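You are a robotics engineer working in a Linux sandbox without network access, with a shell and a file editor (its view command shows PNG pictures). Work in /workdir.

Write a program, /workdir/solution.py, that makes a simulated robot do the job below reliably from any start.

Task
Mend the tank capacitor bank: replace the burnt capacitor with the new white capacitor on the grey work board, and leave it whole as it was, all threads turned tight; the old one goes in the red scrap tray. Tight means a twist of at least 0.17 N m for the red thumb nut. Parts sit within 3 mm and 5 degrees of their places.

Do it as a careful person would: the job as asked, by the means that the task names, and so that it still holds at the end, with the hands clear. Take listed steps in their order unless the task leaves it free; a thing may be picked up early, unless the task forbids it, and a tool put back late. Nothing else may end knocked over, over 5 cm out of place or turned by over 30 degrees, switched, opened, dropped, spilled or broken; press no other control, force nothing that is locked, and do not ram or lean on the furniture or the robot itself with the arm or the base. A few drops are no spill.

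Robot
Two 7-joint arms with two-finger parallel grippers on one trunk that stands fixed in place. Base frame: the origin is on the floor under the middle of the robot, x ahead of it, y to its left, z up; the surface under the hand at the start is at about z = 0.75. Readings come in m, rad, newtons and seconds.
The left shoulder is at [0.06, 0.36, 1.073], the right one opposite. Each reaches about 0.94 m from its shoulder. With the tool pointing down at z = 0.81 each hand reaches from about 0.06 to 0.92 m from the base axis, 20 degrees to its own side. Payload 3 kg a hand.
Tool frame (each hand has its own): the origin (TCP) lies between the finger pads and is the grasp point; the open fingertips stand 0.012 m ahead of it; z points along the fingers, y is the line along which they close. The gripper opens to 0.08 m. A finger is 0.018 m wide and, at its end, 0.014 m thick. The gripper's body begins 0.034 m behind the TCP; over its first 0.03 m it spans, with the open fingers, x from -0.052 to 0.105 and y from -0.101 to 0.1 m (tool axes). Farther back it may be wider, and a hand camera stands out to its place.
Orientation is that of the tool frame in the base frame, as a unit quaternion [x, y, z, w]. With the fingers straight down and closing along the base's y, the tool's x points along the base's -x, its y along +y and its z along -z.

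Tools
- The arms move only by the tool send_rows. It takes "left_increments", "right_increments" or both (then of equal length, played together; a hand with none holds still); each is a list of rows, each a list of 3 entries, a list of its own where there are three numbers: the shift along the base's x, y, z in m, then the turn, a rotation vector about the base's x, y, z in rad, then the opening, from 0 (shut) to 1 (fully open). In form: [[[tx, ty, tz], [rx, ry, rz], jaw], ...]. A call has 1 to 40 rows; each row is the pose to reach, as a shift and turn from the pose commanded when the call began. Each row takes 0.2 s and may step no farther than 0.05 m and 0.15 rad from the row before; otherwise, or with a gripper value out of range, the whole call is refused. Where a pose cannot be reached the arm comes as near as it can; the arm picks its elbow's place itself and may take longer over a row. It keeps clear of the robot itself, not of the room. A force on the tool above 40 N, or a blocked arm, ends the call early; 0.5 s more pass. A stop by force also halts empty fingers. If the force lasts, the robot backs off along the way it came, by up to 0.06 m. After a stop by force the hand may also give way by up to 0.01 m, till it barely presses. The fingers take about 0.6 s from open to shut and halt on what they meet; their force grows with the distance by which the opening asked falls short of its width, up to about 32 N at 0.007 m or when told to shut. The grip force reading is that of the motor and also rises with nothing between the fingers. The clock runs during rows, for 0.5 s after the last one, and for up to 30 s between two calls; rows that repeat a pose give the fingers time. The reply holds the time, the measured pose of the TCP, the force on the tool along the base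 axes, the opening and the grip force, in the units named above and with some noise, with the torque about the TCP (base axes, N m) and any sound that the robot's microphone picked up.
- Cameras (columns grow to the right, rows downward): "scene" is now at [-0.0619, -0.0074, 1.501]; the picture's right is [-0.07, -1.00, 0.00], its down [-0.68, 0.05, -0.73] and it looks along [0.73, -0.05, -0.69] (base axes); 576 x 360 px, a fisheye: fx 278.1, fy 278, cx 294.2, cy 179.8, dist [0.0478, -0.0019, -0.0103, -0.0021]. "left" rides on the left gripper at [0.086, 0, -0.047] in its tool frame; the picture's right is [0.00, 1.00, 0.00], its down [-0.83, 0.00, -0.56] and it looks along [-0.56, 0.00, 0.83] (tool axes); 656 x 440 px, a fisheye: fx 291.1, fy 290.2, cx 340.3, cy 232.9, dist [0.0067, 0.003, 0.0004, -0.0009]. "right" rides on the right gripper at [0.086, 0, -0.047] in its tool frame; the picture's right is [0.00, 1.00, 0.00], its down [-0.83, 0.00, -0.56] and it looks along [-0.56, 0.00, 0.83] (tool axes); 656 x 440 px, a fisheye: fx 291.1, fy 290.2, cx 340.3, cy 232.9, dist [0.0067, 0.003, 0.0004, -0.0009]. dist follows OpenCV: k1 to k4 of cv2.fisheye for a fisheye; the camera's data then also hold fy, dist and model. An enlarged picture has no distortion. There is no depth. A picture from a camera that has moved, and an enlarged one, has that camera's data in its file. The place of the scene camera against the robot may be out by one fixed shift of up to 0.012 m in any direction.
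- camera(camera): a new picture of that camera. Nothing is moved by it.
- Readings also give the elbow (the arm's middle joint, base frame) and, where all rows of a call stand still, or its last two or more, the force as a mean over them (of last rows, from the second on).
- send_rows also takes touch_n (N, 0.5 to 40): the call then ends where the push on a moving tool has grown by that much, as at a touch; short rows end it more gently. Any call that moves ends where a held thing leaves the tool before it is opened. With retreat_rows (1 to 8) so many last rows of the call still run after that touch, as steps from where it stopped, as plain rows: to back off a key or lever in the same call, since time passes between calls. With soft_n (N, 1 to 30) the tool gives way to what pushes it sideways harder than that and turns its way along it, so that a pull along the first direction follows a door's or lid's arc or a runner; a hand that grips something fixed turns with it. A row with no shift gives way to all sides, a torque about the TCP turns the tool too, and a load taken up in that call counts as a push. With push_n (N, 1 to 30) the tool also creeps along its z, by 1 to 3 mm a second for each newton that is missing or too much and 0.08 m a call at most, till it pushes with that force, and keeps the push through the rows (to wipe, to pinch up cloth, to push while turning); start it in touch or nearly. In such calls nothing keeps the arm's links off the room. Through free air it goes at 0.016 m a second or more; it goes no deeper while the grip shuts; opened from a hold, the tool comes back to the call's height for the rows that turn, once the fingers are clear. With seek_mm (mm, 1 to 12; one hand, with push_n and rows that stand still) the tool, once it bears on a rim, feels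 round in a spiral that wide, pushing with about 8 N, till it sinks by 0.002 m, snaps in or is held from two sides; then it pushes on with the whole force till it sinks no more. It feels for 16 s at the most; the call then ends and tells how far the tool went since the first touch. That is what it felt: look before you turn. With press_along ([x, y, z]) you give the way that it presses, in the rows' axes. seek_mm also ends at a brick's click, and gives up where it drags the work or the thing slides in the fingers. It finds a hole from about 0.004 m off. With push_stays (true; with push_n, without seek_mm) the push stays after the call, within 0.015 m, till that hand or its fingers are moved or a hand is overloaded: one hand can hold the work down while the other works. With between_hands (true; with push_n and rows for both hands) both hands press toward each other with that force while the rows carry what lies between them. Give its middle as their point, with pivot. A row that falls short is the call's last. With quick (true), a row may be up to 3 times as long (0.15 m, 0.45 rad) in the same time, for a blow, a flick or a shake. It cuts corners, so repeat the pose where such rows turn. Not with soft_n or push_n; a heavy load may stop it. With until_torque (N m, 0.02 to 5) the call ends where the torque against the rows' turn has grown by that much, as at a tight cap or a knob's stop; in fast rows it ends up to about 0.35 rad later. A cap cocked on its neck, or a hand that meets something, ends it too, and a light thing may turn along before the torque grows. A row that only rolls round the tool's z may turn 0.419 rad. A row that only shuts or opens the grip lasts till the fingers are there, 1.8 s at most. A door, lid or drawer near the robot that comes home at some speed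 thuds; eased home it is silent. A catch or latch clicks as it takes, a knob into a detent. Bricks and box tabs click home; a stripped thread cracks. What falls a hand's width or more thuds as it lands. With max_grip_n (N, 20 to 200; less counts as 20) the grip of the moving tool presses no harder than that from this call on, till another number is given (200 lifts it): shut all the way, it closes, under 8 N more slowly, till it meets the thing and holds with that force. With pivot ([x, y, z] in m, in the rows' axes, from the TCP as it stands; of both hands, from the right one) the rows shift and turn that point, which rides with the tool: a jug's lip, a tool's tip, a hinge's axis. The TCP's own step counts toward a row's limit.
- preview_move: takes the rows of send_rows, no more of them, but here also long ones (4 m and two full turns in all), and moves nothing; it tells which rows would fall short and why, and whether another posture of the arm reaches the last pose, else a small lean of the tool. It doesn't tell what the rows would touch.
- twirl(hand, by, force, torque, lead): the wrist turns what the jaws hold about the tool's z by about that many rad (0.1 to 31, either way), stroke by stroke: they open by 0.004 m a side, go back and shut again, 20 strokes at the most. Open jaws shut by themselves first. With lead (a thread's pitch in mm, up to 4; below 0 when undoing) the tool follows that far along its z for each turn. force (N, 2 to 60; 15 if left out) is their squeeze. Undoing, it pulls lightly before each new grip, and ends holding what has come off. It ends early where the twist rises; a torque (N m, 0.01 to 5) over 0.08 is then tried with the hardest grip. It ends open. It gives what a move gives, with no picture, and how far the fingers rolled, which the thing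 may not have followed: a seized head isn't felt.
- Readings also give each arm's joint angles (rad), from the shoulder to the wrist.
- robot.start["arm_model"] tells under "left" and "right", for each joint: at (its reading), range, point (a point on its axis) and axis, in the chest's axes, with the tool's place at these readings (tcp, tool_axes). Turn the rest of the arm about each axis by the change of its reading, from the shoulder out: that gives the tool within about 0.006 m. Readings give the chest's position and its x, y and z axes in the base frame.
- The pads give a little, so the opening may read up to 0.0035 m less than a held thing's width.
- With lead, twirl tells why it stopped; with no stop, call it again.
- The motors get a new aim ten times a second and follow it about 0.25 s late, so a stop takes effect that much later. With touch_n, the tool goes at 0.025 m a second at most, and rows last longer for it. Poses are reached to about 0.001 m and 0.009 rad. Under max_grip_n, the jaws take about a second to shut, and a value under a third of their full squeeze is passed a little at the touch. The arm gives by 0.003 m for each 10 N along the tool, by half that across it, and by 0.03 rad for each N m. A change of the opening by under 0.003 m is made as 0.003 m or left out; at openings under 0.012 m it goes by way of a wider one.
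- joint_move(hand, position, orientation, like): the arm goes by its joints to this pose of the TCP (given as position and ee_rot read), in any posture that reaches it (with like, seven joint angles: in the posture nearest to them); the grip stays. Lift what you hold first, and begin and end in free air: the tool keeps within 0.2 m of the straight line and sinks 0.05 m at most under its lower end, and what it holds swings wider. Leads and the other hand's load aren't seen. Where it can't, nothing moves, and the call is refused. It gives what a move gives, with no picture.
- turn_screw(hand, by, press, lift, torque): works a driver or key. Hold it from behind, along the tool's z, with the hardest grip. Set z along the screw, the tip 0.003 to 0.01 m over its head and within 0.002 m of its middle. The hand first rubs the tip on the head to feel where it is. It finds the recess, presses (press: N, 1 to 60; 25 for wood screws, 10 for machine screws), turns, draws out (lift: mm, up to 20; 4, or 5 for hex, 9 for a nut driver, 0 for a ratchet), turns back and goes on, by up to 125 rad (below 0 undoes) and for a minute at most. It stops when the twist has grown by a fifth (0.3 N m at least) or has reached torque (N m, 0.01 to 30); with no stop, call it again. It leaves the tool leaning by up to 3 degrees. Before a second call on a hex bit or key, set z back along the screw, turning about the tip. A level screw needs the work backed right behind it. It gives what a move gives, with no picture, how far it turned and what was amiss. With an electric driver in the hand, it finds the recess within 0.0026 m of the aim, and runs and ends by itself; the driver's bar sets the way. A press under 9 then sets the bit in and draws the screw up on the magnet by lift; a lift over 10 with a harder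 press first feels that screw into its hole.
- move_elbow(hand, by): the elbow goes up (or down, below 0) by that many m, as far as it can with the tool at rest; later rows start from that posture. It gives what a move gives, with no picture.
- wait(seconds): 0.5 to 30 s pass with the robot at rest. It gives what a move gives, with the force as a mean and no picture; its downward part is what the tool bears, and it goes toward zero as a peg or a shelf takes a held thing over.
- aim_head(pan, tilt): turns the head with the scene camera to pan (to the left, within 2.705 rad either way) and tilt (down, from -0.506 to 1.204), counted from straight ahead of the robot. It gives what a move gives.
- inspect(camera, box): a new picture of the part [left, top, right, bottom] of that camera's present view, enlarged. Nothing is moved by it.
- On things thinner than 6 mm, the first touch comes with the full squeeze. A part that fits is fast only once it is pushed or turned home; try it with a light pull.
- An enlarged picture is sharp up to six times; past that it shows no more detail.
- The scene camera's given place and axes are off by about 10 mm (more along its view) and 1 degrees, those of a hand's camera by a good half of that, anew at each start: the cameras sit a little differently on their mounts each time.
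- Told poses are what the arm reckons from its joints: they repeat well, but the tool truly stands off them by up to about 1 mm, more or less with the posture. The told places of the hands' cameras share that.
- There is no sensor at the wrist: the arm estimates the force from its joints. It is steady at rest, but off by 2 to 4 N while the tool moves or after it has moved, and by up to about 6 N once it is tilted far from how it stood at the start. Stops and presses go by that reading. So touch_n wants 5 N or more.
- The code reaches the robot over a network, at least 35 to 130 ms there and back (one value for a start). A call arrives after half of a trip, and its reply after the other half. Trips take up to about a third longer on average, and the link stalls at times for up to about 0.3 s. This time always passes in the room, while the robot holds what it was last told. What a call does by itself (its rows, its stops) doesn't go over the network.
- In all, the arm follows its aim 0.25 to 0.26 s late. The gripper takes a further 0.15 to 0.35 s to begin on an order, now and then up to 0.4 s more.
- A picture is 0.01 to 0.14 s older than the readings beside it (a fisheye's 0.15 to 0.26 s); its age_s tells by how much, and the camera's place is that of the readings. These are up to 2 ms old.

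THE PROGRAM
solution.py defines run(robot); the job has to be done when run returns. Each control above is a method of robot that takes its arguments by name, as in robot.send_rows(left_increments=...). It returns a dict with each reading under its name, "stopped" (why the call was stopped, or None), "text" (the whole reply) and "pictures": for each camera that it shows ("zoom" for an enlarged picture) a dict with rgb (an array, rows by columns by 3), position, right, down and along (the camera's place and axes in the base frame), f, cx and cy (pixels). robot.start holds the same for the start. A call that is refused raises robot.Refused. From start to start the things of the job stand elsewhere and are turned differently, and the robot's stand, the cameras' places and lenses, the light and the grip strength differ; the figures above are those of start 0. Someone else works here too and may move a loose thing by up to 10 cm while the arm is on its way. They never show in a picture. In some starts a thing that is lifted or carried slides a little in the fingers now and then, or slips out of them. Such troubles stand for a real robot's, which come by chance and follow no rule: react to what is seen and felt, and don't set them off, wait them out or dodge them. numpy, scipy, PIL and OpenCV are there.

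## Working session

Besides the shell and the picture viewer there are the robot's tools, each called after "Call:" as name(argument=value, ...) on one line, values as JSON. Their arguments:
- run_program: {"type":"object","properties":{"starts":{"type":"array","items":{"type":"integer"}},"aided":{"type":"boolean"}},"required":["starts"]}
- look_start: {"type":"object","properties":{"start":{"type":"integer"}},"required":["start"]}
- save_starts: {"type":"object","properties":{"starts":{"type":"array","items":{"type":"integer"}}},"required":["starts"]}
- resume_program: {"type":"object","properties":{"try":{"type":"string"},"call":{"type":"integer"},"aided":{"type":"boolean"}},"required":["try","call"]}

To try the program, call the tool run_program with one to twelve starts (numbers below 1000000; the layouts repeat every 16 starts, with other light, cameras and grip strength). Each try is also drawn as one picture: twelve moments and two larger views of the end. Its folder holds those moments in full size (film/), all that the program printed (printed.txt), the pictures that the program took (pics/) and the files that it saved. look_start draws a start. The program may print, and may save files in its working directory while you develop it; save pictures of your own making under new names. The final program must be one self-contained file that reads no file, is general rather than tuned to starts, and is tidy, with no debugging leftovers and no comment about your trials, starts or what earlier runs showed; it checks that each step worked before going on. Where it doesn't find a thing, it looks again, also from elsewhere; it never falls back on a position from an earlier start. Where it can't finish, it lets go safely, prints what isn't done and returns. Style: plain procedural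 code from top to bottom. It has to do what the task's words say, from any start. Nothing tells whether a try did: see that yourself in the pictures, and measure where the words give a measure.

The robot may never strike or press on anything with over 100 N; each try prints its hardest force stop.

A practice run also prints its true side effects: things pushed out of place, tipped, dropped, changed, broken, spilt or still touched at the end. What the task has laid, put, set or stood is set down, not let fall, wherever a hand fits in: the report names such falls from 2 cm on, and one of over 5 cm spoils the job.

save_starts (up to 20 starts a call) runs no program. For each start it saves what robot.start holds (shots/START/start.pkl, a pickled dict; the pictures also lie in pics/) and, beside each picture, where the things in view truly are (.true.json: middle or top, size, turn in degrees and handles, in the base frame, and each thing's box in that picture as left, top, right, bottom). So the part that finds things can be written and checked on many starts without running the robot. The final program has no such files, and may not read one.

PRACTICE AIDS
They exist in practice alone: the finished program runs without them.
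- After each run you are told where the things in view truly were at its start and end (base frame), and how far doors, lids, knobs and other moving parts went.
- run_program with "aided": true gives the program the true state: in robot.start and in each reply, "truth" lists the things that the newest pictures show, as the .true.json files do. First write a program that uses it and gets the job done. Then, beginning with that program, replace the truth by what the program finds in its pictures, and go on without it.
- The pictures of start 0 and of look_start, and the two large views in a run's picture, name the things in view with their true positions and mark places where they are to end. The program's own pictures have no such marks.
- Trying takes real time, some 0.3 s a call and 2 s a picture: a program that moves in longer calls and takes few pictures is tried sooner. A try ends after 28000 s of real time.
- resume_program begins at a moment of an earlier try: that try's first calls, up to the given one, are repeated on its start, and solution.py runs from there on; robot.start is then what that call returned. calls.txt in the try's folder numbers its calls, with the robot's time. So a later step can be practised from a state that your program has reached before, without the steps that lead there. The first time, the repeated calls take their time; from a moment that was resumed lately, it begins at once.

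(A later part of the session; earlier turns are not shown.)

```bash
cd /workdir; ls; ls runs | tail -15; wc -l src/*.py; cat src/a_model.py
```

```text
__pycache__
build.py
dev
m.png
m1.png
m2.png
pics
pure.py
runs
shots
solution.py
src
start0
summ.py
019_start8
019_start9
020_start12
021_start0
021_start1
021_start10
021_start11
021_start13
021_start14
021_start15
021_start4
021_start5
021_start6
021_start7
021_start9
  302 src/a_model.py
  247 src/b_see.py
  156 src/c_move.py
  167 src/d_plan.py
  144 src/e_track.py
  268 src/f_handle.py
  166 src/g_run.py
 1450 total
"""Replaces the burnt capacitor of the tank capacitor bank, working with the left arm.

Every part is modelled as a few convex solids. Their outlines are fitted to the hand camera's
pictures, and grips, resting places and paths are planned on a height map of that model.
Poses are 4 x 4 matrices in the base frame. The bank and the board have x along their length,
y toward the robot and z = 0 on top of the board.
"""
import re
from functools import lru_cache
from itertools import product

import cv2
import numpy as np
from numpy.linalg import inv, norm
from scipy.spatial.transform import Rotation

UP = np.array([0.0, 0.0, 1.0])
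FINGERS_DOWN = np.diag([-1.0, 1.0, -1.0])
LEFT_SHOULDER = np.array([0.06, 0.36, 1.073])
RIGHT_HAND_REST = np.array([0.42, -0.36, 1.10])
ARM_LENGTH = 0.717         # from the shoulder to the wrist
WRIST_SWEEP = 5.4          # how far the wrist can roll, rad
TURNS_OF_THE_WRIST = np.array(sorted(range(-12, 12), key=abs)) * np.pi / 12
FULL_OPENING = 0.08
FINGERTIP = 0.012          # how far the fingertips stand ahead of the tool's origin
FINGER_ROOM = 0.012        # how much wider than a part the fingers open
MARGIN = 0.0012            # least room between the hand and anything else
ROOMS = {7: 0.0, 4: 0.1, 2: 0.3, 0: 0.5}   # millimetres to spare sideways, and what so few cost a plan
TABLE_HEIGHT = 0.75
MAP_CORNER = np.array([0.0, -0.8])
MAP_CELLS = (1600, 1400)   # rows along y and columns along x, a millimetre each

BOARD_THICKNESS = 0.006
STUDS = (-0.084, 0.084)
CUPS = (-0.054, -0.018, 0.018, 0.054)
CAPACITOR_SEAT, BAR_SEAT, SLEEVE_SEAT, GUARD_SEAT, NUT_SEAT = 0.014, 0.060, 0.063, 0.081, 0.0848
NUT_START = NUT_SEAT + 0.006   # where a nut rests on the beginning of the thread
THREAD_PITCH = 0.001
LEAD_PER_RAD = THREAD_PITCH / (2 * np.pi)
SHORT_STROKE = 1.3         # enough to take a snug nut to the twist at which the pads slip, rad
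NUT_PRESS = 0.0012         # how far the hand presses a nut down while turning it on
NUT_TORQUE = 0.23          # with a margin over the 0.17 N m asked for
OPEN_GROUND = (-0.19, 0.138)   # in the board's frame: where a toppled part is easiest to grip anew
STEEP = 0.45               # a hand that has to lean more than this cannot feel a part onto its seat
WORK_AREA = ((-0.35, -0.115), (0.35, 0.21))   # in the board's frame: where things are searched for
OVERSHOOT = 0.008          # how far below its expected rest a part is felt for
SEAT_OFFSETS = ((0, 0), (-0.0014, 0), (0.0014, 0), (0, 0.0012), (0, -0.0012), (-0.0028, 0), (0.0028, 0))

# For each colour: its hue and the span round it in degrees, and the saturations at which it begins and is full.
HUES = {"red": (0, 10, 0.25, 0.4), "yellow": (51, 12, 0.35, 0.5), "blue": (-132, 28, 0.14, 0.26),
        "brown": (14, 22, 0.12, 0.25), "tan": (37, 7, 0.22, 0.3)}
FAINT, SEEN, SURE = 0.35, 0.5, 0.7   # shares of an outline found in a picture
ON_SURFACE = (0.01, 0.01, 0, 0, 0, 0.2)
ANYHOW = (0.01, 0.01, 0.01, 0.3, 0.3, 0.3)
IN_FINGERS = (0, 0, 0.005, 0, 0, 0)
ALONG_STUD = (0.0002, 0.0002, 0.01, 0, 0, 0)
CAMERA_PLAY = (0.0006, 0.0006, 0.0012, 0.0012, 0.0012, 0.0012)

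world = {}


class Unfinished(Exception):
    """The job cannot go on."""


class Astray(Exception):
    """The part being handled is not where the model has it."""


# ---------------------------------------------------------------- geometry

def pose(position=(0, 0, 0), turn=(0, 0, 0)):
    result = np.eye(4)
    result[:3, :3] = Rotation.from_rotvec(turn).as_matrix()
    result[:3, 3] = position
    return result


def carry(frame, points):
    return np.asarray(points) @ frame[:3, :3].T + frame[:3, 3]


def nudged(frame, shift=(0, 0, 0), turn=(0, 0, 0)):
    """The pose shifted along the base axes and turned about its own origin."""
    result = pose(frame[:3, 3] + shift, turn)
    result[:3, :3] = result[:3, :3] @ frame[:3, :3]
    return result


def at_height(frame, height):
    return nudged(frame, UP * (height - frame[2, 3]))


def turn_between(start, goal):
    return Rotation.from_matrix(goal[:3, :3] @ start[:3, :3].T).as_rotvec()


def distance(first, second):
    return norm(first[:3, 3] - second[:3, 3])


def sideways(kind, first, second):
    """How far any point of a thing of this kind moves sideways between two poses."""
    return norm((carry(first, kind["bulk"]) - carry(second, kind["bulk"]))[:, :2], axis=1).max()


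def yaw_of(frame):
    return np.arctan2(frame[1, 0], frame[0, 0])


def lean_of(frame):
    return np.arccos(np.clip(frame[2, 2], -1, 1))


def slant_of(grip):
    """How far the hand leans when the part that it holds in this grip is upright."""
    return np.pi - lean_of(grip)


def wrap(angle):
    return (angle + np.pi) % (2 * np.pi) - np.pi


def unit(vectors):
    return vectors / np.maximum(norm(vectors, axis=-1, keepdims=True), 1e-12)


def ramp(value, zero, one):
    return np.clip((value - zero) / (one - zero), 0, 1)


# ---------------------------------------------------------------- the parts

def prism(plan, low, high, colour=None, hollow=False):
    """An upright convex solid: its planes, points along its edges and points that fill it."""
    bottom, top = (np.c_[plan, np.full(len(plan), height)] for height in (low, high))
    sides = unit(np.cross(np.roll(top, -1, 0) - top, UP))
    points, ways, faces = [], [], []
    for i, side in enumerate(sides):
        j = (i + 1) % len(sides)
        for start, end, other in ((top[i], top[j], UP), (bottom[i], bottom[j], -UP),
                                  (bottom[i], top[i], sides[i - 1])):
            count = int(np.clip(np.ceil(norm(end - start) / 0.003), 1, 50))
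            points += [start + (end - start) * (k + 0.5) / count for k in range(count)]
            ways += [unit(end - start)] * count
            faces += [(side, other)] * count
    normals = np.vstack([sides, UP, -UP])
    offsets = np.r_[(sides * top).sum(1), high, -low]
    spans = [np.linspace(a, b, int((b - a) / 0.005) + 2)
             for a, b in zip(np.min(plan, 0), np.max(plan, 0))]
    grid = np.stack(np.meshgrid(*spans, np.linspace(low, high, 3)), -1).reshape(-1, 3)
    corners = np.vstack([bottom, top])
    bulk = np.vstack([corners, grid[(grid @ normals.T < offsets + 1e-6).all(1)]])
    return dict(points=np.array(points), ways=np.array(ways), faces=np.array(faces), bulk=bulk,
                normals=normals, offsets=offsets, corners=corners, colour=colour, hollow=hollow)


def disc(diameter, low, high, colour=None, x=0.0):
    angles = np.arange(24) * np.pi / 12
    radius = 0.503 * diameter
    return prism(np.c_[x + radius * np.cos(angles), radius * np.sin(angles)], low, high, colour)


def block(xs, ys, low, high, **looks):
    (left, right), (near, far) = sorted(xs), sorted(ys)
    return prism([(left, near), (right, near), (right, far), (left, far)], low, high, **looks)


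def slab(length, width, low, high, **looks):
    return block((-length / 2, length / 2), (-width / 2, width / 2), low, high, **looks)


def skin(lows, highs, step):
    """Points all over a box but for its face of least z."""
    spans = [np.linspace(low, high, int((high - low) / step) + 2) for low, high in zip(lows, highs)]
    grid = np.stack(np.meshgrid(*spans), -1).reshape(-1, 3)
    return grid[(grid == highs).any(1) | (grid == lows)[:, :2].any(1)]


def shape(*solids, slop=0.0012, topples=(), **handling):
    """A kind of thing. Its first solid is the one by whose colour it is searched for.

    slop is how far its true outline may lie off the model, and topples lists the turns about its x
    at which it may lie after a fall. A part that is handled has the width and the top of its grip,
    a place in the board's frame to be parked near, and its form.
    """
    filled = [solid for solid in solids if not solid["hollow"]]
    return dict(handling, slop=slop, topples=topples, filled=filled,
                marks=[solid for solid in solids if solid["colour"]],
                bulk=np.vstack([solid["bulk"] for solid in filled]),
                normals=np.vstack([solid["normals"] for solid in filled]),
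                offsets=np.concatenate([solid["offsets"] for solid in filled]),
                firsts=np.cumsum([0] + [len(solid["offsets"]) for solid in filled[:-1]]))


NUT = shape(disc(0.0244, 0.0038, 0.013, "red"), disc(0.016, 0, 0.0038),
            width=0.0244, top=0.013, parking=(0.096, 0.08), form="round", topples=(np.pi, np.pi / 2))
SLEEVE = shape(disc(0.018, 0, 0.018, "blue"),
               width=0.018, top=0.018, parking=(0.032, 0.08), form="round", topples=(np.pi / 2,))
CAPACITOR = shape(disc(0.026, 0.0435, 0.046, "blue"), disc(0.0255, 0.0025, 0.0435, "any"),
                  disc(0.026, 0, 0.0025, "blue"), disc(0.0045, 0.046, 0.053, "any"),
                  width=0.026, top=0.046, parking=(0.12, 0.08), form="round", topples=(np.pi / 2, 0.8))
BURNT = shape(disc(0.026, 0, 0.046, "scorched"), disc(0.0045, 0.046, 0.053, "any"),
              width=0.026, top=0.046, parking=(0.12, 0.08), form="round", topples=(np.pi / 2, 0.8))
BAR = shape(slab(0.02, 0.02, 0.003, 0.017, colour="red"), slab(0.19, 0.02, 0, 0.003, colour="any"),
            width=0.02, top=0.017, parking=(0.0, 0.12), form="strip", topples=(np.pi / 2, -np.pi / 2))
GUARD = shape(slab(0.196, 0.034, 0, 0.004, colour="yellow"), slab(0.05, 0.012, 0.004, 0.019),
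              width=0.05, top=0.019, parking=(0.0, 0.157), form="strip", topples=(2.16, -2.16))
BASE = shape(slab(0.196, 0.08, 0.0132, 0.0136, colour="brown"), slab(0.196, 0.08, 0, 0.0132),
             *[disc(0.006, 0.0136, 0.099, x=x) for x in STUDS],
             *[disc(0.033, 0.0136, 0.020, x=x) for x in CUPS], form="strip")
TRAY = shape(slab(0.098, 0.098, 0, 0.028, colour="red", hollow=True), slab(0.098, 0.098, 0, 0.004),
             *[block((x, 0.9 * x), (-0.049, 0.049), 0, 0.028) for x in (-0.049, 0.049)],
             *[block((-0.049, 0.049), (y, 0.9 * y), 0, 0.028) for y in (-0.049, 0.049)],
             slop=0.003, form="box")
# The board comes with its two rails and with the room taken by the leaflet that leans behind it.
BOARD = shape(slab(0.64, 0.2, -BOARD_THICKNESS, 0, colour="grey"),
              *[block((x - 0.006, x + 0.006), (-0.078, 0.053), 0, 0.01) for x in (0.16, 0.26)],
              *[block((-0.36, 0.11), (-0.115 - y, -0.124 - y), 0, 0.012 + 1.97 * y)
                for y in np.arange(15) * 0.009], slop=0.003)
# In the tool's frame: the gripper's body, the camera's bracket, the camera, the box opposite, the wrist.
HAND_BODY = np.vstack([skin((-0.027, -0.104, -0.10), (0.027, 0.104, -0.034), 0.006),
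                       skin((0.027, -0.017, -0.10), (0.113, 0.017, -0.054), 0.006),
                       skin((0.081, -0.017, -0.054), (0.106, 0.017, -0.042), 0.006),
                       skin((-0.055, -0.019, -0.10), (-0.027, 0.019, -0.042), 0.006),
                       skin((-0.09, -0.09, -0.2), (0.09, 0.09, -0.10), 0.02)])


@lru_cache(maxsize=None)
def fingers(millimetres):
    half = millimetres / 2000
    return shape(*[block((-side, side), (sign * (half + inner), sign * (half + outer)), low, high)
                   for sign in (1, -1)
                   for side, inner, outer, low, high in ((0.009, 0, 0.0145, -0.010, 0.012),
                                                         (0.011, 0.004, 0.036, -0.034, -0.010))])


def add_thing(name, kind, place="loose"):
    """Enters a thing in the model. Its place is a seat (x, z) on the bank, or a word; known is
    the pose in which the hand left it or a close look found it."""
    thing = dict(name=name, shape=kind, place=place, seat=place, pose=None, known=None,
                 seen=False, toppled=False)
    world["things"].append(thing)
    return thing


def is_seat(place):
    return isinstance(place, tuple)


def seat_pose(seat):
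    return world["base"]["pose"] @ pose((seat[0], 0, seat[1]))


def seated():
    return [thing for thing in world["things"] if is_seat(thing["place"])]


def set_bank(base_pose):
    world["base"]["pose"] = base_pose
    for thing in seated():
        thing["pose"] = seat_pose(thing["place"])


def others(*things):
    """All things of known pose but the given ones."""
    names = [thing["name"] for thing in things if thing]
    return [thing for thing in world["things"]
            if thing["pose"] is not None and thing["name"] not in names]


def depth_in(points, thing):
    """How deep the deepest of these points lies inside the thing; below 0 if they keep clear of it."""
    kind = thing["shape"]
    outside = carry(inv(thing["pose"]), points) @ kind["normals"].T - kind["offsets"]
    return -np.maximum.reduceat(outside, kind["firsts"], axis=1).min()


def relief(things):
    """A height map of the table with these things on it, each a little wider than it is."""
    heights = np.full(MAP_CELLS, world["table"], np.float32)
    solids = [carry(thing["pose"], solid["corners"])
              for thing in things for solid in thing["shape"]["filled"]]
    for corners in sorted(solids, key=lambda corners: corners[:, 2].max()):
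        cells = np.rint((corners[:, :2] - MAP_CORNER) * 1000).astype(np.int32)
        cv2.fillConvexPoly(heights, cv2.convexHull(cells), float(corners[:, 2].max()))
    return widened(heights, 1)


def widened(heights, millimetres):
    return cv2.dilate(heights, cv2.getStructuringElement(cv2.MORPH_ELLIPSE, (2 * millimetres + 1,) * 2))


def floor_under(points, heights):
    cells = np.rint((points[..., :2] - MAP_CORNER) * 1000).astype(int)
    return heights[cells[..., 1].clip(0, MAP_CELLS[0] - 1), cells[..., 0].clip(0, MAP_CELLS[1] - 1)]


def clearance(points, heights):
    return (points[:, 2] - floor_under(points, heights)).min()
```

```bash
cd /workdir; cat src/b_see.py src/c_move.py
```

```text
# ---------------------------------------------------------------- seeing

def prepared(picture, hand=None):
    """A picture with balanced colours; one of the left hand's has that hand's pose with it."""
    picture = dict(picture, hand=hand, image=(picture["rgb"] * world["gain"]).astype(np.float32))
    correct_camera(picture)
    return picture


def correct_camera(picture):
    """Sets the camera's place and axes, allowing for how it really sits on the hand."""
    turn = picture["hand"]["pose"][:3, :3] if picture["hand"] else np.zeros((3, 3))
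    told = np.array([picture["right"], picture["down"], picture["along"]]).T
    picture["eye"] = picture["position"] + turn @ world["mount"][:3]
    picture["axes"] = Rotation.from_rotvec(turn @ world["mount"][3:]).as_matrix() @ told


def take_picture():
    opening = round(world["reading"]["left_opening"] * 1000)
    picture = world["robot"].camera(camera="left")["pictures"]["left"]
    return prepared(picture, dict(pose=tool(), shape=fingers(opening)))


def project(picture, points):
    x, y, z = np.moveaxis((points - picture["eye"]) @ picture["axes"], -1, 0)
    radius = np.maximum(np.hypot(x, y), 1e-9)
    angle = np.arctan2(radius, z)
    scale = angle * np.polyval([*picture["dist"][::-1], 1], angle ** 2) / radius
    return np.stack([picture["cx"] + picture["f"] * x * scale,
                     picture["cy"] + picture["fy"] * y * scale], -1).astype(np.float32)


def sample(picture, image, points):
    return cv2.remap(image, project(picture, points), None, cv2.INTER_LINEAR)


def in_view(picture, points):
    rows, columns = picture["image"].shape[:2]
    pixels = project(picture, points)
    rays = unit(points - picture["eye"])
    inside = (pixels > 4).all(-1) & (pixels < (columns - 5, rows - 5)).all(-1)
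    inside &= rays @ picture["axes"][:, 2] > np.cos(1.08)
    if picture["hand"]:
        inside &= rays @ picture["hand"]["pose"][:3, 2] > np.cos(1.22)
    return inside


def unhidden(picture, points, things):
    """Which points are in view with none of these things, and no finger, in front of them."""
    free = in_view(picture, points)
    nearly_there = 1 - 0.003 / norm(points - picture["eye"], axis=1, keepdims=True)
    for thing in things + ([picture["hand"]] if picture["hand"] else []):
        kind, frame = thing["shape"], inv(thing["pose"])
        eye = carry(frame, picture["eye"])
        slopes = (carry(frame, points) - eye) @ kind["normals"].T + 1e-12
        crossings = (kind["offsets"] - kind["normals"] @ eye) / slopes
        enter = np.maximum.reduceat(np.where(slopes < 0, crossings, 0), kind["firsts"], axis=1)
        leave = np.minimum.reduceat(np.where(slopes > 0, crossings, 1), kind["firsts"], axis=1)
        free &= ~(enter < np.minimum(leave, nearly_there)).any(1)
    return free


def likeness(rgb, colour):
    """How much these rows of balanced pixels look like the named colour, from 0 to 1."""
    red, green, blue = np.moveaxis(rgb, -1, 0)
    level = rgb.max(-1)
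    saturation = (level - rgb.min(-1)) / (level + 0.03)
    if colour == "grey":
        return ramp(saturation, 0.2, 0.1) * ramp(level, 0.2, 0.3)
    if colour == "scorched":
        # Soot is less neutral than a shadow on the board, and paler than one on wood unless lit by red.
        soot = ramp(level, 0.32, 0.24) * ramp(saturation - 0.5 * level, -0.045, 0.025)
        lit_red = cv2.dilate(likeness(rgb, "red") * ramp(level, 0.3, 0.4), np.ones((1, 61), np.uint8))
        lit_red *= ramp(red - 2.5 * green, 0.05, 0.0)
        soot *= np.maximum(ramp(saturation, 0.47, 0.37), lit_red)
        return np.maximum(soot, likeness(rgb, "tan") * ramp(saturation, 0.68, 0.58))
    hue = np.degrees(np.arctan2(1.732 * (green - blue), 2 * red - green - blue))
    middle, span, pale, full = HUES[colour]
    return ramp(np.abs(hue - middle), span + 5, span - 2) * ramp(saturation, pale, full)


def outline(solid, frame, eye):
    """Points on a solid's silhouette as seen from the eye, with the outward direction at each."""
    sights = solid["points"] - carry(inv(frame), eye)
    facing = (solid["faces"] * sights[:, None]).sum(-1) < 0
    rim = facing[:, 0] != facing[:, 1]
    outward = unit(np.cross(solid["ways"][rim], sights[rim]))
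    outward *= np.sign((outward * solid["faces"][rim].sum(1)).sum(1, keepdims=True))
    return carry(frame, solid["points"][rim]), outward @ frame[:3, :3].T


def edge_offsets(picture, points, outward, colour, reach):
    """How far outward of each point the colour ends in the picture; NaN where no edge is in reach."""
    blur = 4
    step = norm(points - picture["eye"], axis=1) / picture["f"] / 2
    count = int(reach / np.median(step)) + blur + 2
    offsets = np.arange(-count, count + 1) * step[:, None]
    rgb = sample(picture, picture["image"], points[:, None] + outward[:, None] * offsets[..., None])
    offsets = offsets[:, blur:-blur]
    tint = rgb if colour in ("any", "scorched") else rgb - rgb.mean(-1, keepdims=True)
    score = np.sqrt(norm(tint[:, :-2 * blur] - tint[:, 2 * blur:], axis=-1))
    score *= 1 - 0.5 * (offsets / offsets[:, -1:]) ** 2
    if colour == "any":
        score *= 0.5
    else:
        like = likeness(rgb, colour)
        score *= like[:, :-2 * blur] * (1.15 - like[:, 2 * blur:])
    each, best = np.arange(len(points)), score.argmax(1)
    across = tint[each[:, None], best[:, None] + np.arange(2 * blur + 1)]
    jump = across[:, :1] - across[:, -1:]
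    inner = ((across - across[:, -1:]) * jump).sum(-1) / np.maximum((jump ** 2).sum(-1), 1e-9)
    found = offsets[each, best] + (inner.clip(0, 1).sum(1) - 0.5 - blur) * step
    return np.where(score[each, best] > (0.09 if colour == "brown" else 0.15), found, np.nan)


def edge_equations(group, pictures, reach, about):
    """Relates the edges found to small moves of the group and of the camera on the hand.

    Also gives the share of the visible outline that lies on an edge, or None if little shows.
    """
    rows, shares = [np.zeros((0, 13))], []
    centre, axes, things = about[:3, 3], about[:3, :3], others(*group) + group
    for picture, thing in product(pictures, group):
        matches = []
        for solid in thing["shape"]["marks"]:
            points, outward = outline(solid, thing["pose"], picture["eye"])
            free = unhidden(picture, points + 0.0007 * outward, things)
            if free.sum() <= len(free) / 4:
                if matches:
                    continue
                break
            points, outward = points[free], outward[free]
            found = edge_offsets(picture, points, outward, solid["colour"], reach)
            rays, turn = points - picture["eye"], picture["hand"]["pose"][:3, :3]
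            matches.append(np.mean(np.abs(found) < thing["shape"]["slop"] + 0.002 * norm(rays, axis=1)))
            row = np.c_[outward @ axes, np.cross(points - centre, outward) @ axes,
                        -outward @ turn, -np.cross(rays, outward) @ turn, found]
            rows.append(row[np.isfinite(found)] * (0.5 if solid["colour"] == "any" else 1))
        if matches:
            shares.append(matches[0] * (0.6 + 0.4 * np.mean(matches[1:] or matches)))
    rows = np.vstack(rows)
    return rows[:, :12], rows[:, 12], np.mean(shares) if shares else None


def fit(group, pictures, freedom, reach=0.004, about=None, camera_play=np.zeros(6)):
    """Moves a rigid group of things until its outlines lie on the edges in the pictures.

    freedom holds the expected shifts and turns, along the base axes or those of the frame about;
    with camera_play the camera's seat on the hand is tuned as well. Returns the first thing's pose
    and the share of the outline that was found, which is None if the group is out of sight.
    """
    if about is None:
        middle = group[0]["shape"]["marks"][0]["corners"].mean(0)
        about = pose(carry(group[0]["pose"], middle))
    stiffness = (0.0003 / np.maximum(np.r_[freedom, camera_play], 1e-8)) ** 2
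    moved = np.r_[np.zeros(6), world["mount"] * (np.array(camera_play) > 0)]
    finest = 1.25 * group[0]["shape"]["slop"]
    spans = np.geomspace(reach, finest, 2 + int(2 * np.log2(max(reach / finest, 1))))
    for span in [*spans, finest]:
        rows, offsets, share = edge_equations(group, pictures, span, about)
        change = np.zeros(12)
        for _ in range(5):
            weighted = rows.T / (1 + ((offsets - rows @ change) / (span / 4)) ** 2)
            change = np.linalg.solve(weighted @ rows + np.diag(stiffness),
                                     weighted @ offsets - stiffness * moved)
        moved += change
        motion = about @ pose(change[:3], change[3:6]) @ inv(about)
        about = nudged(about, about[:3, :3] @ change[:3])
        group = [dict(thing, pose=motion @ thing["pose"]) for thing in group]
        if np.any(camera_play):
            world["mount"] = moved[6:].copy()
            for picture in pictures:
                correct_camera(picture)
    return group[0]["pose"], share


def is_seen(share):
    return share is not None and share >= SEEN


def patches(picture, thing, height):
    """Patches of the thing's colour that no other thing explains, taken to lie this far above
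    whatever is beneath them. Each is its middle, its length and its direction."""
    mark, known, cell = thing["shape"]["marks"][0], others(thing), 0.002
    mask = cv2.GaussianBlur(likeness(picture["image"], mark["colour"]), (0, 0), 1.0)
    for other in known:
        for solid in other["shape"]["marks"]:
            corners = carry(other["pose"], solid["corners"])
            if solid["colour"] == mark["colour"] and in_view(picture, corners).any():
                hull = cv2.convexHull(np.rint(project(picture, corners)).astype(np.int32))
                cv2.fillConvexPoly(mask, hull, 0)
                cv2.polylines(mask, [hull], True, 0, 5)
    xs, ys = np.meshgrid(np.arange(0.3, 1.1, cell), np.arange(-0.5, 0.6, cell))
    ground = np.dstack([xs, ys])
    points = np.dstack([ground, floor_under(ground, relief(known)) + height])
    shown = (sample(picture, mask, points) > 0.5) & in_view(picture, points)
    if world["board"]["pose"] is not None:
        on_board = carry(inv(world["board"]["pose"]), points)[..., :2]
        shown &= ((on_board > WORK_AREA[0]) & (on_board < WORK_AREA[1])).all(-1)
    thickness, width, length = sorted(np.ptp(mark["corners"], axis=0) / cell)
    shown = cv2.morphologyEx(shown.astype(np.uint8), cv2.MORPH_CLOSE, np.ones((3, 3), np.uint8))
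    if thickness > 12:
        shown = cv2.morphologyEx(shown, cv2.MORPH_OPEN, np.ones((5, 5), np.uint8))
    count, labels, sizes, _ = cv2.connectedComponentsWithStats(shown)
    misfit = np.abs(np.log(sizes[:, cv2.CC_STAT_AREA] / (width * length)))
    found = []
    for label in sorted(range(1, count), key=misfit.__getitem__):
        patch = points[labels == label]
        middle = np.r_[patch[:, :2].mean(0), np.median(patch[:, 2])]
        if misfit[label] > 2.3 or len(found) == 6:
            break
        if unhidden(picture, middle[None], known)[0]:
            way = np.linalg.eigh(np.cov(patch[:, :2].T))[1][:, 1]
            found.append((middle, np.ptp(patch[:, :2] @ way), np.arctan2(way[1], way[0])))
    return found


def likely_poses(picture, thing, leans):
    """Poses in which the thing, leaning in one of these ways, would account for a patch of its colour."""
    kind = thing["shape"]
    middle = kind["marks"][0]["corners"].mean(0)
    yaw = 0 if thing["pose"] is None else yaw_of(thing["pose"])
    for lean in leans:
        leaning = pose(turn=(lean, 0, 0))
        height = carry(leaning, middle)[2] - carry(leaning, kind["bulk"])[:, 2].min()
        spins = {"strip": sorted(np.arange(-15, 16) * 0.1, key=abs), "box": np.arange(6) * np.pi / 12,
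                 "round": np.arange(12) * np.pi / 6 if 0 < lean < np.pi else [0]}[kind["form"]]
        for (centre, _, _), spin in product(patches(picture, thing, height), spins):
            turned = nudged(leaning, turn=UP * (yaw + spin))
            yield nudged(turned, centre - carry(turned, middle))


def search(thing, pictures, within=np.inf, fallen=False, freedom=ON_SURFACE):
    """The pose within this distance of the thing's last that explains the pictures best, and its share."""
    kind, best, best_share = thing["shape"], None, 0.0
    for guess in likely_poses(pictures[0], thing, (0, *kind["topples"]) if fallen else (0,)):
        if thing["pose"] is None or distance(guess, thing["pose"]) < within:
            found, share = fit([dict(thing, pose=guess)], pictures, freedom, reach=0.009)
            bulk = carry(found, kind["bulk"])
            share = (share or 0) * np.sqrt(max(in_view(picture, bulk).mean() for picture in pictures))
            if share > best_share and all(depth_in(bulk, other) < 0.004 for other in others(thing)):
                best, best_share = found, share
            if best_share > 0.9 and not fallen:
                break
    return best, best_share


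# ---------------------------------------------------------------- moving

def tool(hand="left"):
    reading = world["reading"]
    return pose(reading[hand + "_position"], Rotation.from_quat(reading[hand + "_ee_rot"]).as_rotvec())


def hand_pose(position, heading, tilt=0.0, lean=0.0):
    """The tool looks down, its camera trailing the heading; a tilt lowers the camera's side."""
    result = pose(position)
    result[:3, :3] = Rotation.from_euler("ZYX", [heading, -tilt, lean]).as_matrix() @ FINGERS_DOWN
    return result


def middle_heading(frame):
    """The heading at which the wrist is in the middle of its range at this place."""
    x, y, _ = frame[:3, 3] - LEFT_SHOULDER
    return np.arctan2(y, x) - 0.85


def hand_angles(frame):
    heading, pitch, lean = Rotation.from_matrix(frame[:3, :3] @ FINGERS_DOWN).as_euler("ZYX")
    middle = middle_heading(frame)
    return np.array([middle + wrap(heading - middle), -pitch, lean])


def working_heading():
    """The heading with the camera in front of the board, facing it."""
    return yaw_of(world["board"]["pose"]) - np.pi / 2


def overreach(frame):
    """How much longer the arm would have to be for this pose."""
    to_wrist = frame[:3, 3] - 0.207 * frame[:3, 2] - LEFT_SHOULDER
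    along = to_wrist @ frame[:3, 2]
    return np.hypot(along, norm(to_wrist - along * frame[:3, 2]) - 0.088) - ARM_LENGTH


def reachable(frame):
    """Whether the wrist's roll and the arm's length allow this pose."""
    roll_room = WRIST_SWEEP / 2 - abs(hand_angles(frame)[0] - middle_heading(frame))
    return overreach(frame) < 0 and roll_room > 0.5 * (np.pi - lean_of(frame)) - 0.2


def drawn_in(poses):
    """The poses, each moved toward the shoulder as far as the arm's length demands."""
    return [nudged(p, unit((LEFT_SHOULDER - p[:3, 3]) * (1, 1, 0)) * 1.2 * max(overreach(p), 0))
            for p in poses]


def path(start, goal, step, turn_step=0.13):
    """Poses from start to goal along a straight line, the wrist staying within its range."""
    first, last = (np.r_[frame[:3, 3], hand_angles(frame)] for frame in (start, goal))
    count = int(max(norm((last - first)[:3]) / step, np.abs(last - first)[3:].sum() / turn_step)) + 1
    return [hand_pose(between[:3], *between[3:]) for between in np.linspace(first, last, count + 1)[1:]]


def row(shift=(0, 0, 0), turn=(0, 0, 0)):
    return [[float(x) for x in shift], [float(x) for x in turn], world["opening"] / FULL_OPENING]


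def send(rows, **options):
    """Plays rows on the left arm and tells whether they ran to their end."""
    reading = world["reading"] = world["robot"].send_rows(left_increments=rows, **options)
    held = world["held"]
    if held:
        held["pose"] = tool() @ held["grip"]
        if reading["left_opening"] < held["shape"]["width"] - 0.005:
            world["held"] = None
            raise Astray("it slipped out of the fingers")
    return not reading["stopped"]


def follow(poses, **options):
    start = tool()
    for first in range(0, len(poses), 22):
        part = poses[first:first + 22]
        if not send([row(p[:3, 3] - start[:3, 3], turn_between(start, p)) for p in part], **options):
            return False
        start = part[-1]
    return True


def feel_along(height, force=7):
    """Goes straight up or down to this height and tells whether a touch stopped it sooner."""
    return not follow(path(tool(), at_height(tool(), height), 0.005), touch_n=force)


def set_fingers(opening):
    world["opening"] = float(opening)
    send([row()])


def roll(opening, rise, angle):
    """Sets the fingers, then the height, then turns the downward hand anticlockwise from above."""
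    world["opening"] = float(opening)
    count = int(abs(angle) / 0.4) + 1
    send([row()] + [row(UP * rise, UP * angle * k / count) for k in range(count + 1)])


def hand_points(opening):
    return np.vstack([HAND_BODY, fingers(round(opening * 1000))["bulk"]])


def free_height(poses):
    """The lowest height of the tool at which the hand and its load touch nothing at these poses."""
    held = world["held"]
    points = hand_points(world["reading"]["left_opening"])
    if held:
        points = np.vstack([points, carry(held["grip"], held["shape"]["bulk"])])
    heights = relief(others(held))
    return max(frame[2, 3] - clearance(carry(frame, points), heights) for frame in poses)


def above(goal, gap, lowest=0.0):
    return at_height(goal, max(free_height([goal]) + gap, goal[2, 3] + gap, lowest))


def travel(goal):
    """Goes to a pose in free air, over everything on the way, and comes to rest there."""
    for _ in range(3):
        start = tool()
        level = free_height([start, goal] + drawn_in(path(start, goal, 0.01, 0.06))) + 0.013
        if distance(at_height(start, goal[2, 3]), goal) < 0.004 and norm(turn_between(start, goal)) < 0.04:
            level = 0.0
        corners = [at_height(end, max(level, end[2, 3])) for end in (start, goal)]
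        poses = []
        for begin, end in zip([start] + corners, corners + [goal]):
            if distance(begin, end) > 0.001 or norm(turn_between(begin, end)) > 0.01:
                poses += drawn_in(path(begin, end, 0.035) + [end])
        arrived = follow((poses or [goal]) + [goal])
        if arrived and distance(tool(), goal) < 0.003 and norm(turn_between(tool(), goal)) < 0.03:
            return
        if not arrived:
            feel_along(tool()[2, 3] + 0.03, force=15)
    raise Unfinished("the hand cannot get to where it is needed")


def go_over(spot, height, aside=0.0):
    """Brings the tool this high above the table and as nearly over the spot as the arm can."""
    offset = np.r_[spot[:2], world["table"]] - LEFT_SHOULDER
    for share in np.linspace(1, 0.6, 21):
        view = hand_pose(LEFT_SHOULDER + offset * (share, share, 1), working_heading() + aside)
        view = above(view, 0.02, world["table"] + height)
        if reachable(view):
            travel(view)
            return


def rest_right_arm():
    shift = RIGHT_HAND_REST - tool("right")[:3, 3]
    count = int(norm(shift) / 0.045) + 1
    world["reading"] = world["robot"].send_rows(
        right_increments=[[(shift * (k + 1) / count).tolist(), [0, 0, 0], 1.0] for k in range(count)])
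```

```bash
cd /workdir; cat src/d_plan.py src/e_track.py
```

```text
# ---------------------------------------------------------------- planning

def hand_fits(frame, width, heights, margin=MARGIN):
    """Whether the hand can be here, both open and shut on a part of this width."""
    return (clearance(carry(frame, hand_points(width + FINGER_ROOM)), heights) > margin
            and clearance(carry(frame, hand_points(width)), heights) > margin
            and reachable(frame))


def arm_agrees(frame):
    """Asks the robot about a pose that leans so far that a joint's limit may forbid it."""
    if lean_of(frame) > np.pi - 0.2:
        return True
    start = tool()
    rows = [row(p[:3, 3] - start[:3, 3], turn_between(start, p)) for p in path(start, frame, 0.1, 0.5)]
    return "fall short" not in world["robot"].preview_move(left_increments=rows)["text"]


def grasps(thing):
    """Tool poses that would hold the thing, each with a cost that is low for a plain, deep grip."""
    kind, frame = thing["shape"], thing["pose"]
    basis, headings = np.eye(4), working_heading() + TURNS_OF_THE_WRIST
    if kind["form"] == "strip":
        basis = pose(turn=UP * yaw_of(frame)) @ pose(turn=(0, -np.arcsin(frame[2, 0]), 0))
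        headings = (-np.pi / 2, np.pi / 2)
    elif abs(frame[2, 2]) < 0.99:
        headings = np.arctan2(frame[1, 2], frame[0, 2]) + np.array([0, np.pi])
    depths, rises = (0.009,), (0.005, 0.0075, 0.0102, 0.0128)
    if lean_of(frame) > STEEP:
        depths, rises = (0.009, 0.003, -0.002, kind["top"] / 2, kind["top"] - 0.009), rises[:2]
    options = []
    for heading, tilt in product(headings, np.arange(-11, 8) * 0.075):
        turned = basis @ hand_pose((0, 0, 0), heading, tilt)
        cost = slant_of(inv(turned) @ frame) + 0.15 * abs(wrap(yaw_of(turned) + np.pi - working_heading()))
        for depth, rise in product(depths, rises):
            grasp = turned.copy()
            grasp[:3, 3] = carry(frame, (0, 0, kind["top"] - depth)) + UP * rise
            options.append((cost + 15 * rise + 10 * abs(depth - 0.009), grasp))
    return options


def way_in(thing, grasp, heights):
    """The pose to which the open hand can come straight down, to go on along its fingers to the
    grasp; None if the thing itself, or anything on this height map, is in the way."""
    points = hand_points(thing["shape"]["width"] + FINGER_ROOM)
    if depth_in(carry(grasp, points), thing) < -MARGIN:
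        for entry in (grasp, grasp @ pose(UP * -0.025)):
            if clearance(carry(entry, points), heights) > MARGIN:
                return entry
    return None


def resting_turns(thing, target):
    """Ways in which the thing may be turned when it is let go: upright, or else leaning ever more.

    A leaning part falls toward upright when let go, if it leans less than it takes to topple it.
    """
    holder, slant = inv(thing["grip"]), slant_of(thing["grip"])
    closing = holder[:3, 1] * np.copysign(1, holder[:3, 1] @ np.cross(UP, holder[:3, 2]))
    if is_seat(target):
        leans = [0] if slant < STEEP else []
    else:
        leans = (0, np.pi / 2) if target == "tray" else np.arange(0, slant + 0.01, 0.05)
    for lean in leans:
        turned = pose(turn=closing * lean)
        if thing["shape"]["form"] == "strip":
            owner = world["base"] if is_seat(target) else world["board"]
            spins = [yaw_of(owner["pose"]) - yaw_of(turned)]
        else:
            present = yaw_of(turned @ holder) + np.pi
            spins = working_heading() - present + TURNS_OF_THE_WRIST
        yield [nudged(turned, turn=UP * spin) for spin in spins]


def free_spots(thing, target, heights):
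    """Points at which the thing could rest at the target, the handiest first."""
    kind = thing["shape"]
    if is_seat(target):
        return [seat_pose(target)[:3, 3]]
    if target == "tray":
        steps = sorted(product((0, 0.018, -0.018), repeat=2), key=norm)
        return [carry(world["tray"]["pose"], (x, y, 0.004)) for x, y in steps]
    length, width = np.ptp(kind["bulk"][:, :2], axis=0) + 0.011
    side = np.sign(carry(inv(world["board"]["pose"]), thing["pose"][:3, 3])[0])
    near, spots = np.multiply(kind["parking"], (side, 1)), []
    if thing["toppled"]:
        near, length, width = OPEN_GROUND, length + 0.025, width + 0.025
    footprint = np.array([(x, y, 0) for x in np.linspace(-length / 2, length / 2, int(length / 0.005) + 2)
                          for y in np.linspace(-width / 2, width / 2, int(width / 0.005) + 2)])
    grid = product(np.arange(-20, 14) * 0.016, (0.157, 0.138, 0.12, 0.08, 0.04, 0.0, -0.04, -0.08))
    for x, y in sorted(grid, key=lambda xy: norm(np.subtract(xy, near) * (1, 2))):
        points = carry(world["board"]["pose"], footprint + (x, y, 0))
        floors = floor_under(points, heights)
        if np.ptp(floors) < 0.001 and floors[0] < points[0, 2] + 0.001:
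            spots.append(np.r_[points[:, :2].mean(0), floors[0]])
    return spots[:60]


def plan_release(thing, target):
    """A tool pose at which the thing, held as it is, rests at the target; None if there is none."""
    heights = relief(others(thing))
    spots = free_spots(thing, target, heights)
    for room, margin in [*product(ROOMS, [MARGIN]), (0, -MARGIN)]:
        release = release_at(thing, target, spots, widened(heights, room), margin)
        if release is not None:
            return release
    return None


def release_at(thing, target, spots, heights, margin):
    kind, to_tool = thing["shape"], inv(thing["grip"])
    for turns in resting_turns(thing, target):
        body = carry(turns[0], kind["bulk"])[:, 2].min()
        if carry(turns[0] @ to_tool, hand_points(kind["width"]))[:, 2].min() < body + margin:
            continue
        for spot, turned in product(spots, turns):
            middle = carry(turned, (0, 0, kind["top"] / 2))
            release = nudged(turned, spot - np.r_[middle[:2], body]) @ to_tool
            if hand_fits(release, kind["width"], heights, margin) and arm_agrees(release):
                return release
    return None


def plan_grasp(thing, target):
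    """A tool pose at which the thing can be gripped and from which it can reach the target."""
    kind, bare, with_it = thing["shape"], relief(others(thing)), relief(others(thing) + [thing])
    spots, maps, tried = free_spots(thing, target, bare), {room: widened(bare, room) for room in ROOMS}, set()
    for (_, grasp), room in sorted(product(grasps(thing), ROOMS), key=lambda way: way[0][0] + ROOMS[way[1]]):
        grip = inv(grasp) @ thing["pose"]
        holding = (room, *np.round(grip[:3, 2:], 3).ravel())
        if holding in tried or not hand_fits(grasp, kind["width"], maps[room]):
            continue
        if way_in(thing, grasp, with_it) is None:
            continue
        if release_at(dict(thing, grip=grip), target, spots, maps[room], MARGIN) is None:
            tried.add(holding)
        elif arm_agrees(grasp):
            return grasp
    return None


def plan_drag(thing):
    """A tool pose with the shut fingertips on top of the thing, and a shift that would draw it to
    where it can be gripped; None if there is none."""
    heights, bulk = relief(others(thing)), carry(thing["pose"], thing["shape"]["bulk"])
    top = bulk[bulk[:, 2] > bulk[:, 2].max() - 0.001].mean(0)
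    for length, turn in product((0.03, 0.018, 0.05), (0, 1, -1, 2, -2)):
        shift = carry(pose(turn=UP * (working_heading() + turn * np.pi / 4)), (-length, 0, 0))
        gaps = [clearance(bulk + share * shift, heights) for share in (0.25, 0.5, 0.75, 1)]
        drawn = dict(thing, pose=nudged(thing["pose"], shift - UP * gaps[-1]))
        if min(gaps) < -0.003 or plan_grasp(drawn, "parked") is None:
            continue
        for tilt, spin in product(sorted(np.arange(-10, 9) * 0.075, key=abs), TURNS_OF_THE_WRIST):
            touch = hand_pose((0, 0, 0), working_heading() + spin, tilt)
            touch = nudged(touch, top - carry(touch, (0.009 * np.sign(tilt), 0, FINGERTIP)))
            if all(hand_fits(nudged(touch, share * shift), 0, heights) for share in (0, 0.5, 1)):
                if arm_agrees(touch):
                    return touch, shift
    return None


def plan_turn(nut, end):
    """The tool pose round a nut on its stud, with the wrist this far (-1 to 1) along its range."""
    spot = nudged(nut["pose"], UP * (NUT["top"] + 0.003))
    return drawn_in([hand_pose(spot[:3, 3], middle_heading(spot) + end * WRIST_SWEEP / 2)])[0]


# ---------------------------------------------------------------- keeping track

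def observe():
    """Takes a picture and brings the load, the bank and the loose things near by up to date."""
    picture = take_picture()
    if world["held"]:
        track_load(picture)
    x, y, z = carry(inv(world["base"]["pose"]), tool()[:3, 3])
    share = track_bank(picture) if abs(x) < 0.11 and abs(y) < 0.04 and z < 0.18 else None
    if share is not None and share <= FAINT:
        refind_bank()
    for thing in others():
        if thing["place"] == "loose":
            thing["seen"] = norm(thing["pose"][:3, 3] - picture["eye"]) < 0.3 and track(thing, picture)
    return picture


def track_load(picture):
    """Measures how far the held part has slid in the fingers."""
    held = world["held"]
    best, best_score = held["pose"], SEEN
    for slide in (0, 0.003, 0.006):
        guess = tool() @ pose(UP * slide) @ held["grip"]
        found, share = fit([dict(held, pose=guess)], [picture], IN_FINGERS, reach=0.0025, about=tool())
        score = (share or 0) - 10 * distance(found, held["pose"])
        if score > best_score:
            best, best_score = found, score
    held["pose"], held["grip"] = best, inv(tool()) @ best


def track_bank(picture):
    """Follows the bank's base, and gives the share of its outline that was found."""
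    found, share = fit([world["base"]], [picture], (0.003, 0.003, 0, 0, 0, 0.03), reach=0.005)
    if (share or 0) > FAINT:
        set_bank(found)
    return share


def refind_bank():
    """Looks for the bank from above: where it was, and then farther and farther round that."""
    last = world["base"]["pose"]
    shifts = sorted(product(np.arange(-3, 4) * 0.035, repeat=2), key=norm)
    for aside in (0, -np.pi / 2):
        go_over(last[:3, 3], 0.22, aside)
        picture = take_picture()
        for shift, spin in product(shifts, (0, 0.3, -0.3)):
            set_bank(nudged(last, (*shift, 0), UP * spin))
            set_bank(fit([world["base"]], [picture], ON_SURFACE, reach=0.025)[0])
            if (track_bank(picture) or 0) > FAINT:
                if (fit([world["base"], *seated()], [picture], ALONG_STUD)[1] or 0) > SURE:
                    return
        set_bank(last)
    raise Unfinished("the bank cannot be found")


def track(thing, picture):
    """Follows a loose thing, also if it has been moved, and tells whether it was seen."""
    found, share = fit([thing], [picture], ON_SURFACE)
    if share is not None and share < SURE:
        elsewhere, better = search(thing, [picture], within=0.13)
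        if better > max(SURE, share + 0.2):
            found, share = elsewhere, better
    if is_seen(share):
        # A known pose is more exact than one picture is, and holds unless the thing has plainly moved.
        stayed = thing["known"] is not None and sideways(thing["shape"], found, thing["known"]) < 0.004
        thing["pose"] = thing["known"] if stayed else found
    return is_seen(share)


def height_on_stud(thing, picture):
    """How high above the board a seated part really sits; None if it is not seen there."""
    best, best_share = None, SEEN
    for rise in (0, 0.003, -0.003, 0.006, -0.006, 0.01):
        found, share = fit([dict(thing, pose=nudged(thing["pose"], UP * rise))], [picture], ALONG_STUD,
                           reach=0.0025)
        if (share or 0) > best_share + 0.03:
            best, best_share = found[2, 3] - world["base"]["pose"][2, 3], share
    return best


def is_sure_of(thing):
    """Whether a thing's pose has just been borne out, by the last picture or by a close look."""
    return thing.pop("examined", False) or thing["seen"] or is_seat(thing["place"])


def find(thing):
    """Looks for a thing from one viewpoint after another, and makes sure of it from close by."""
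    last = thing["pose"]
    thing["pose"], thing["place"] = None, "loose"
    views = [(carry(world["board"]["pose"], (x, y, 0)), 0.22, aside)
             for y, aside in ((0.05, 0), (-0.02, -2.5)) for x in (-0.05, -0.23, 0.13)]
    if last is not None:
        views = [(last[:3, 3], 0.17, aside) for aside in (0, -2.0)] + views
    for spot, height, aside in views:
        go_over(spot, height, aside)
        picture = observe()
        guess, share = search(dict(thing, pose=last), [picture], fallen=True)
        if is_seat(thing["seat"]) and is_seen(share_on_seat(thing, [picture])):
            if examine(thing, seat_pose(thing["seat"])):
                return
        if is_seen(share) and examine(thing, guess):
            return
    raise Unfinished(f"the {thing['name']} cannot be found")


def share_on_seat(thing, pictures):
    if any(other["place"] == thing["seat"] for other in seated()):
        return None
    return fit([dict(thing, pose=seat_pose(thing["seat"]))], pictures, (0.001, 0.001, 0.001, 0, 0, 0))[1]


def examine(thing, guess):
    """Settles a thing's pose from two close views, and tells whether it is really there."""
    pictures = []
    for aside in (0, -np.pi / 2):
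        go_over(guess[:3, 3], 0.13, aside)
        pictures.append(observe())
    trial = dict(thing, pose=guess)
    resting, resting_share = search(trial, pictures, 0.06, fallen=True)
    askew, askew_share = search(trial, pictures, 0.06, fallen=True, freedom=ANYHOW)
    options = [(resting_share, resting, "loose"), (askew_share - 0.04, askew, "loose")]
    if is_seat(thing["seat"]):
        options.append(((share_on_seat(thing, pictures) or 0) + 0.1, seat_pose(thing["seat"]), thing["seat"]))
    share, found, place = max(options, key=lambda option: option[0])
    if not is_seen(share):
        return False
    if thing["shape"] is NUT and place == "loose" and abs(found[2, 2]) > 0.9:
        if any(shows_boss(found, picture) for picture in pictures) != (found[2, 2] < 0):
            found = found @ pose(UP * NUT["top"], (np.pi, 0, 0))
    thing.update(pose=found, known=found, place=place, examined=True, toppled=lean_of(found) > STEEP)
    return True


def shows_boss(frame, picture):
    """Whether a nut that lies flat shows the dark flank of its boss, and so is upside down."""
    top = carry(frame, UP * NUT["top"] / 2) + UP * NUT["top"] / 2
    toward = picture["eye"] - top
    angles = np.arctan2(toward[1], toward[0]) + np.linspace(-0.6, 0.6, 7)
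    rays = np.c_[np.cos(angles), np.sin(angles), 0 * angles][:, None] * np.linspace(0.004, 0.012, 17)[:, None]
    red = sample(picture, picture["image"], top + rays)[..., 0].mean(0)
    brim = np.minimum(np.maximum.accumulate(red), np.maximum.accumulate(red[::-1])[::-1])
    return bool((red < 0.94 * brim).any())
```

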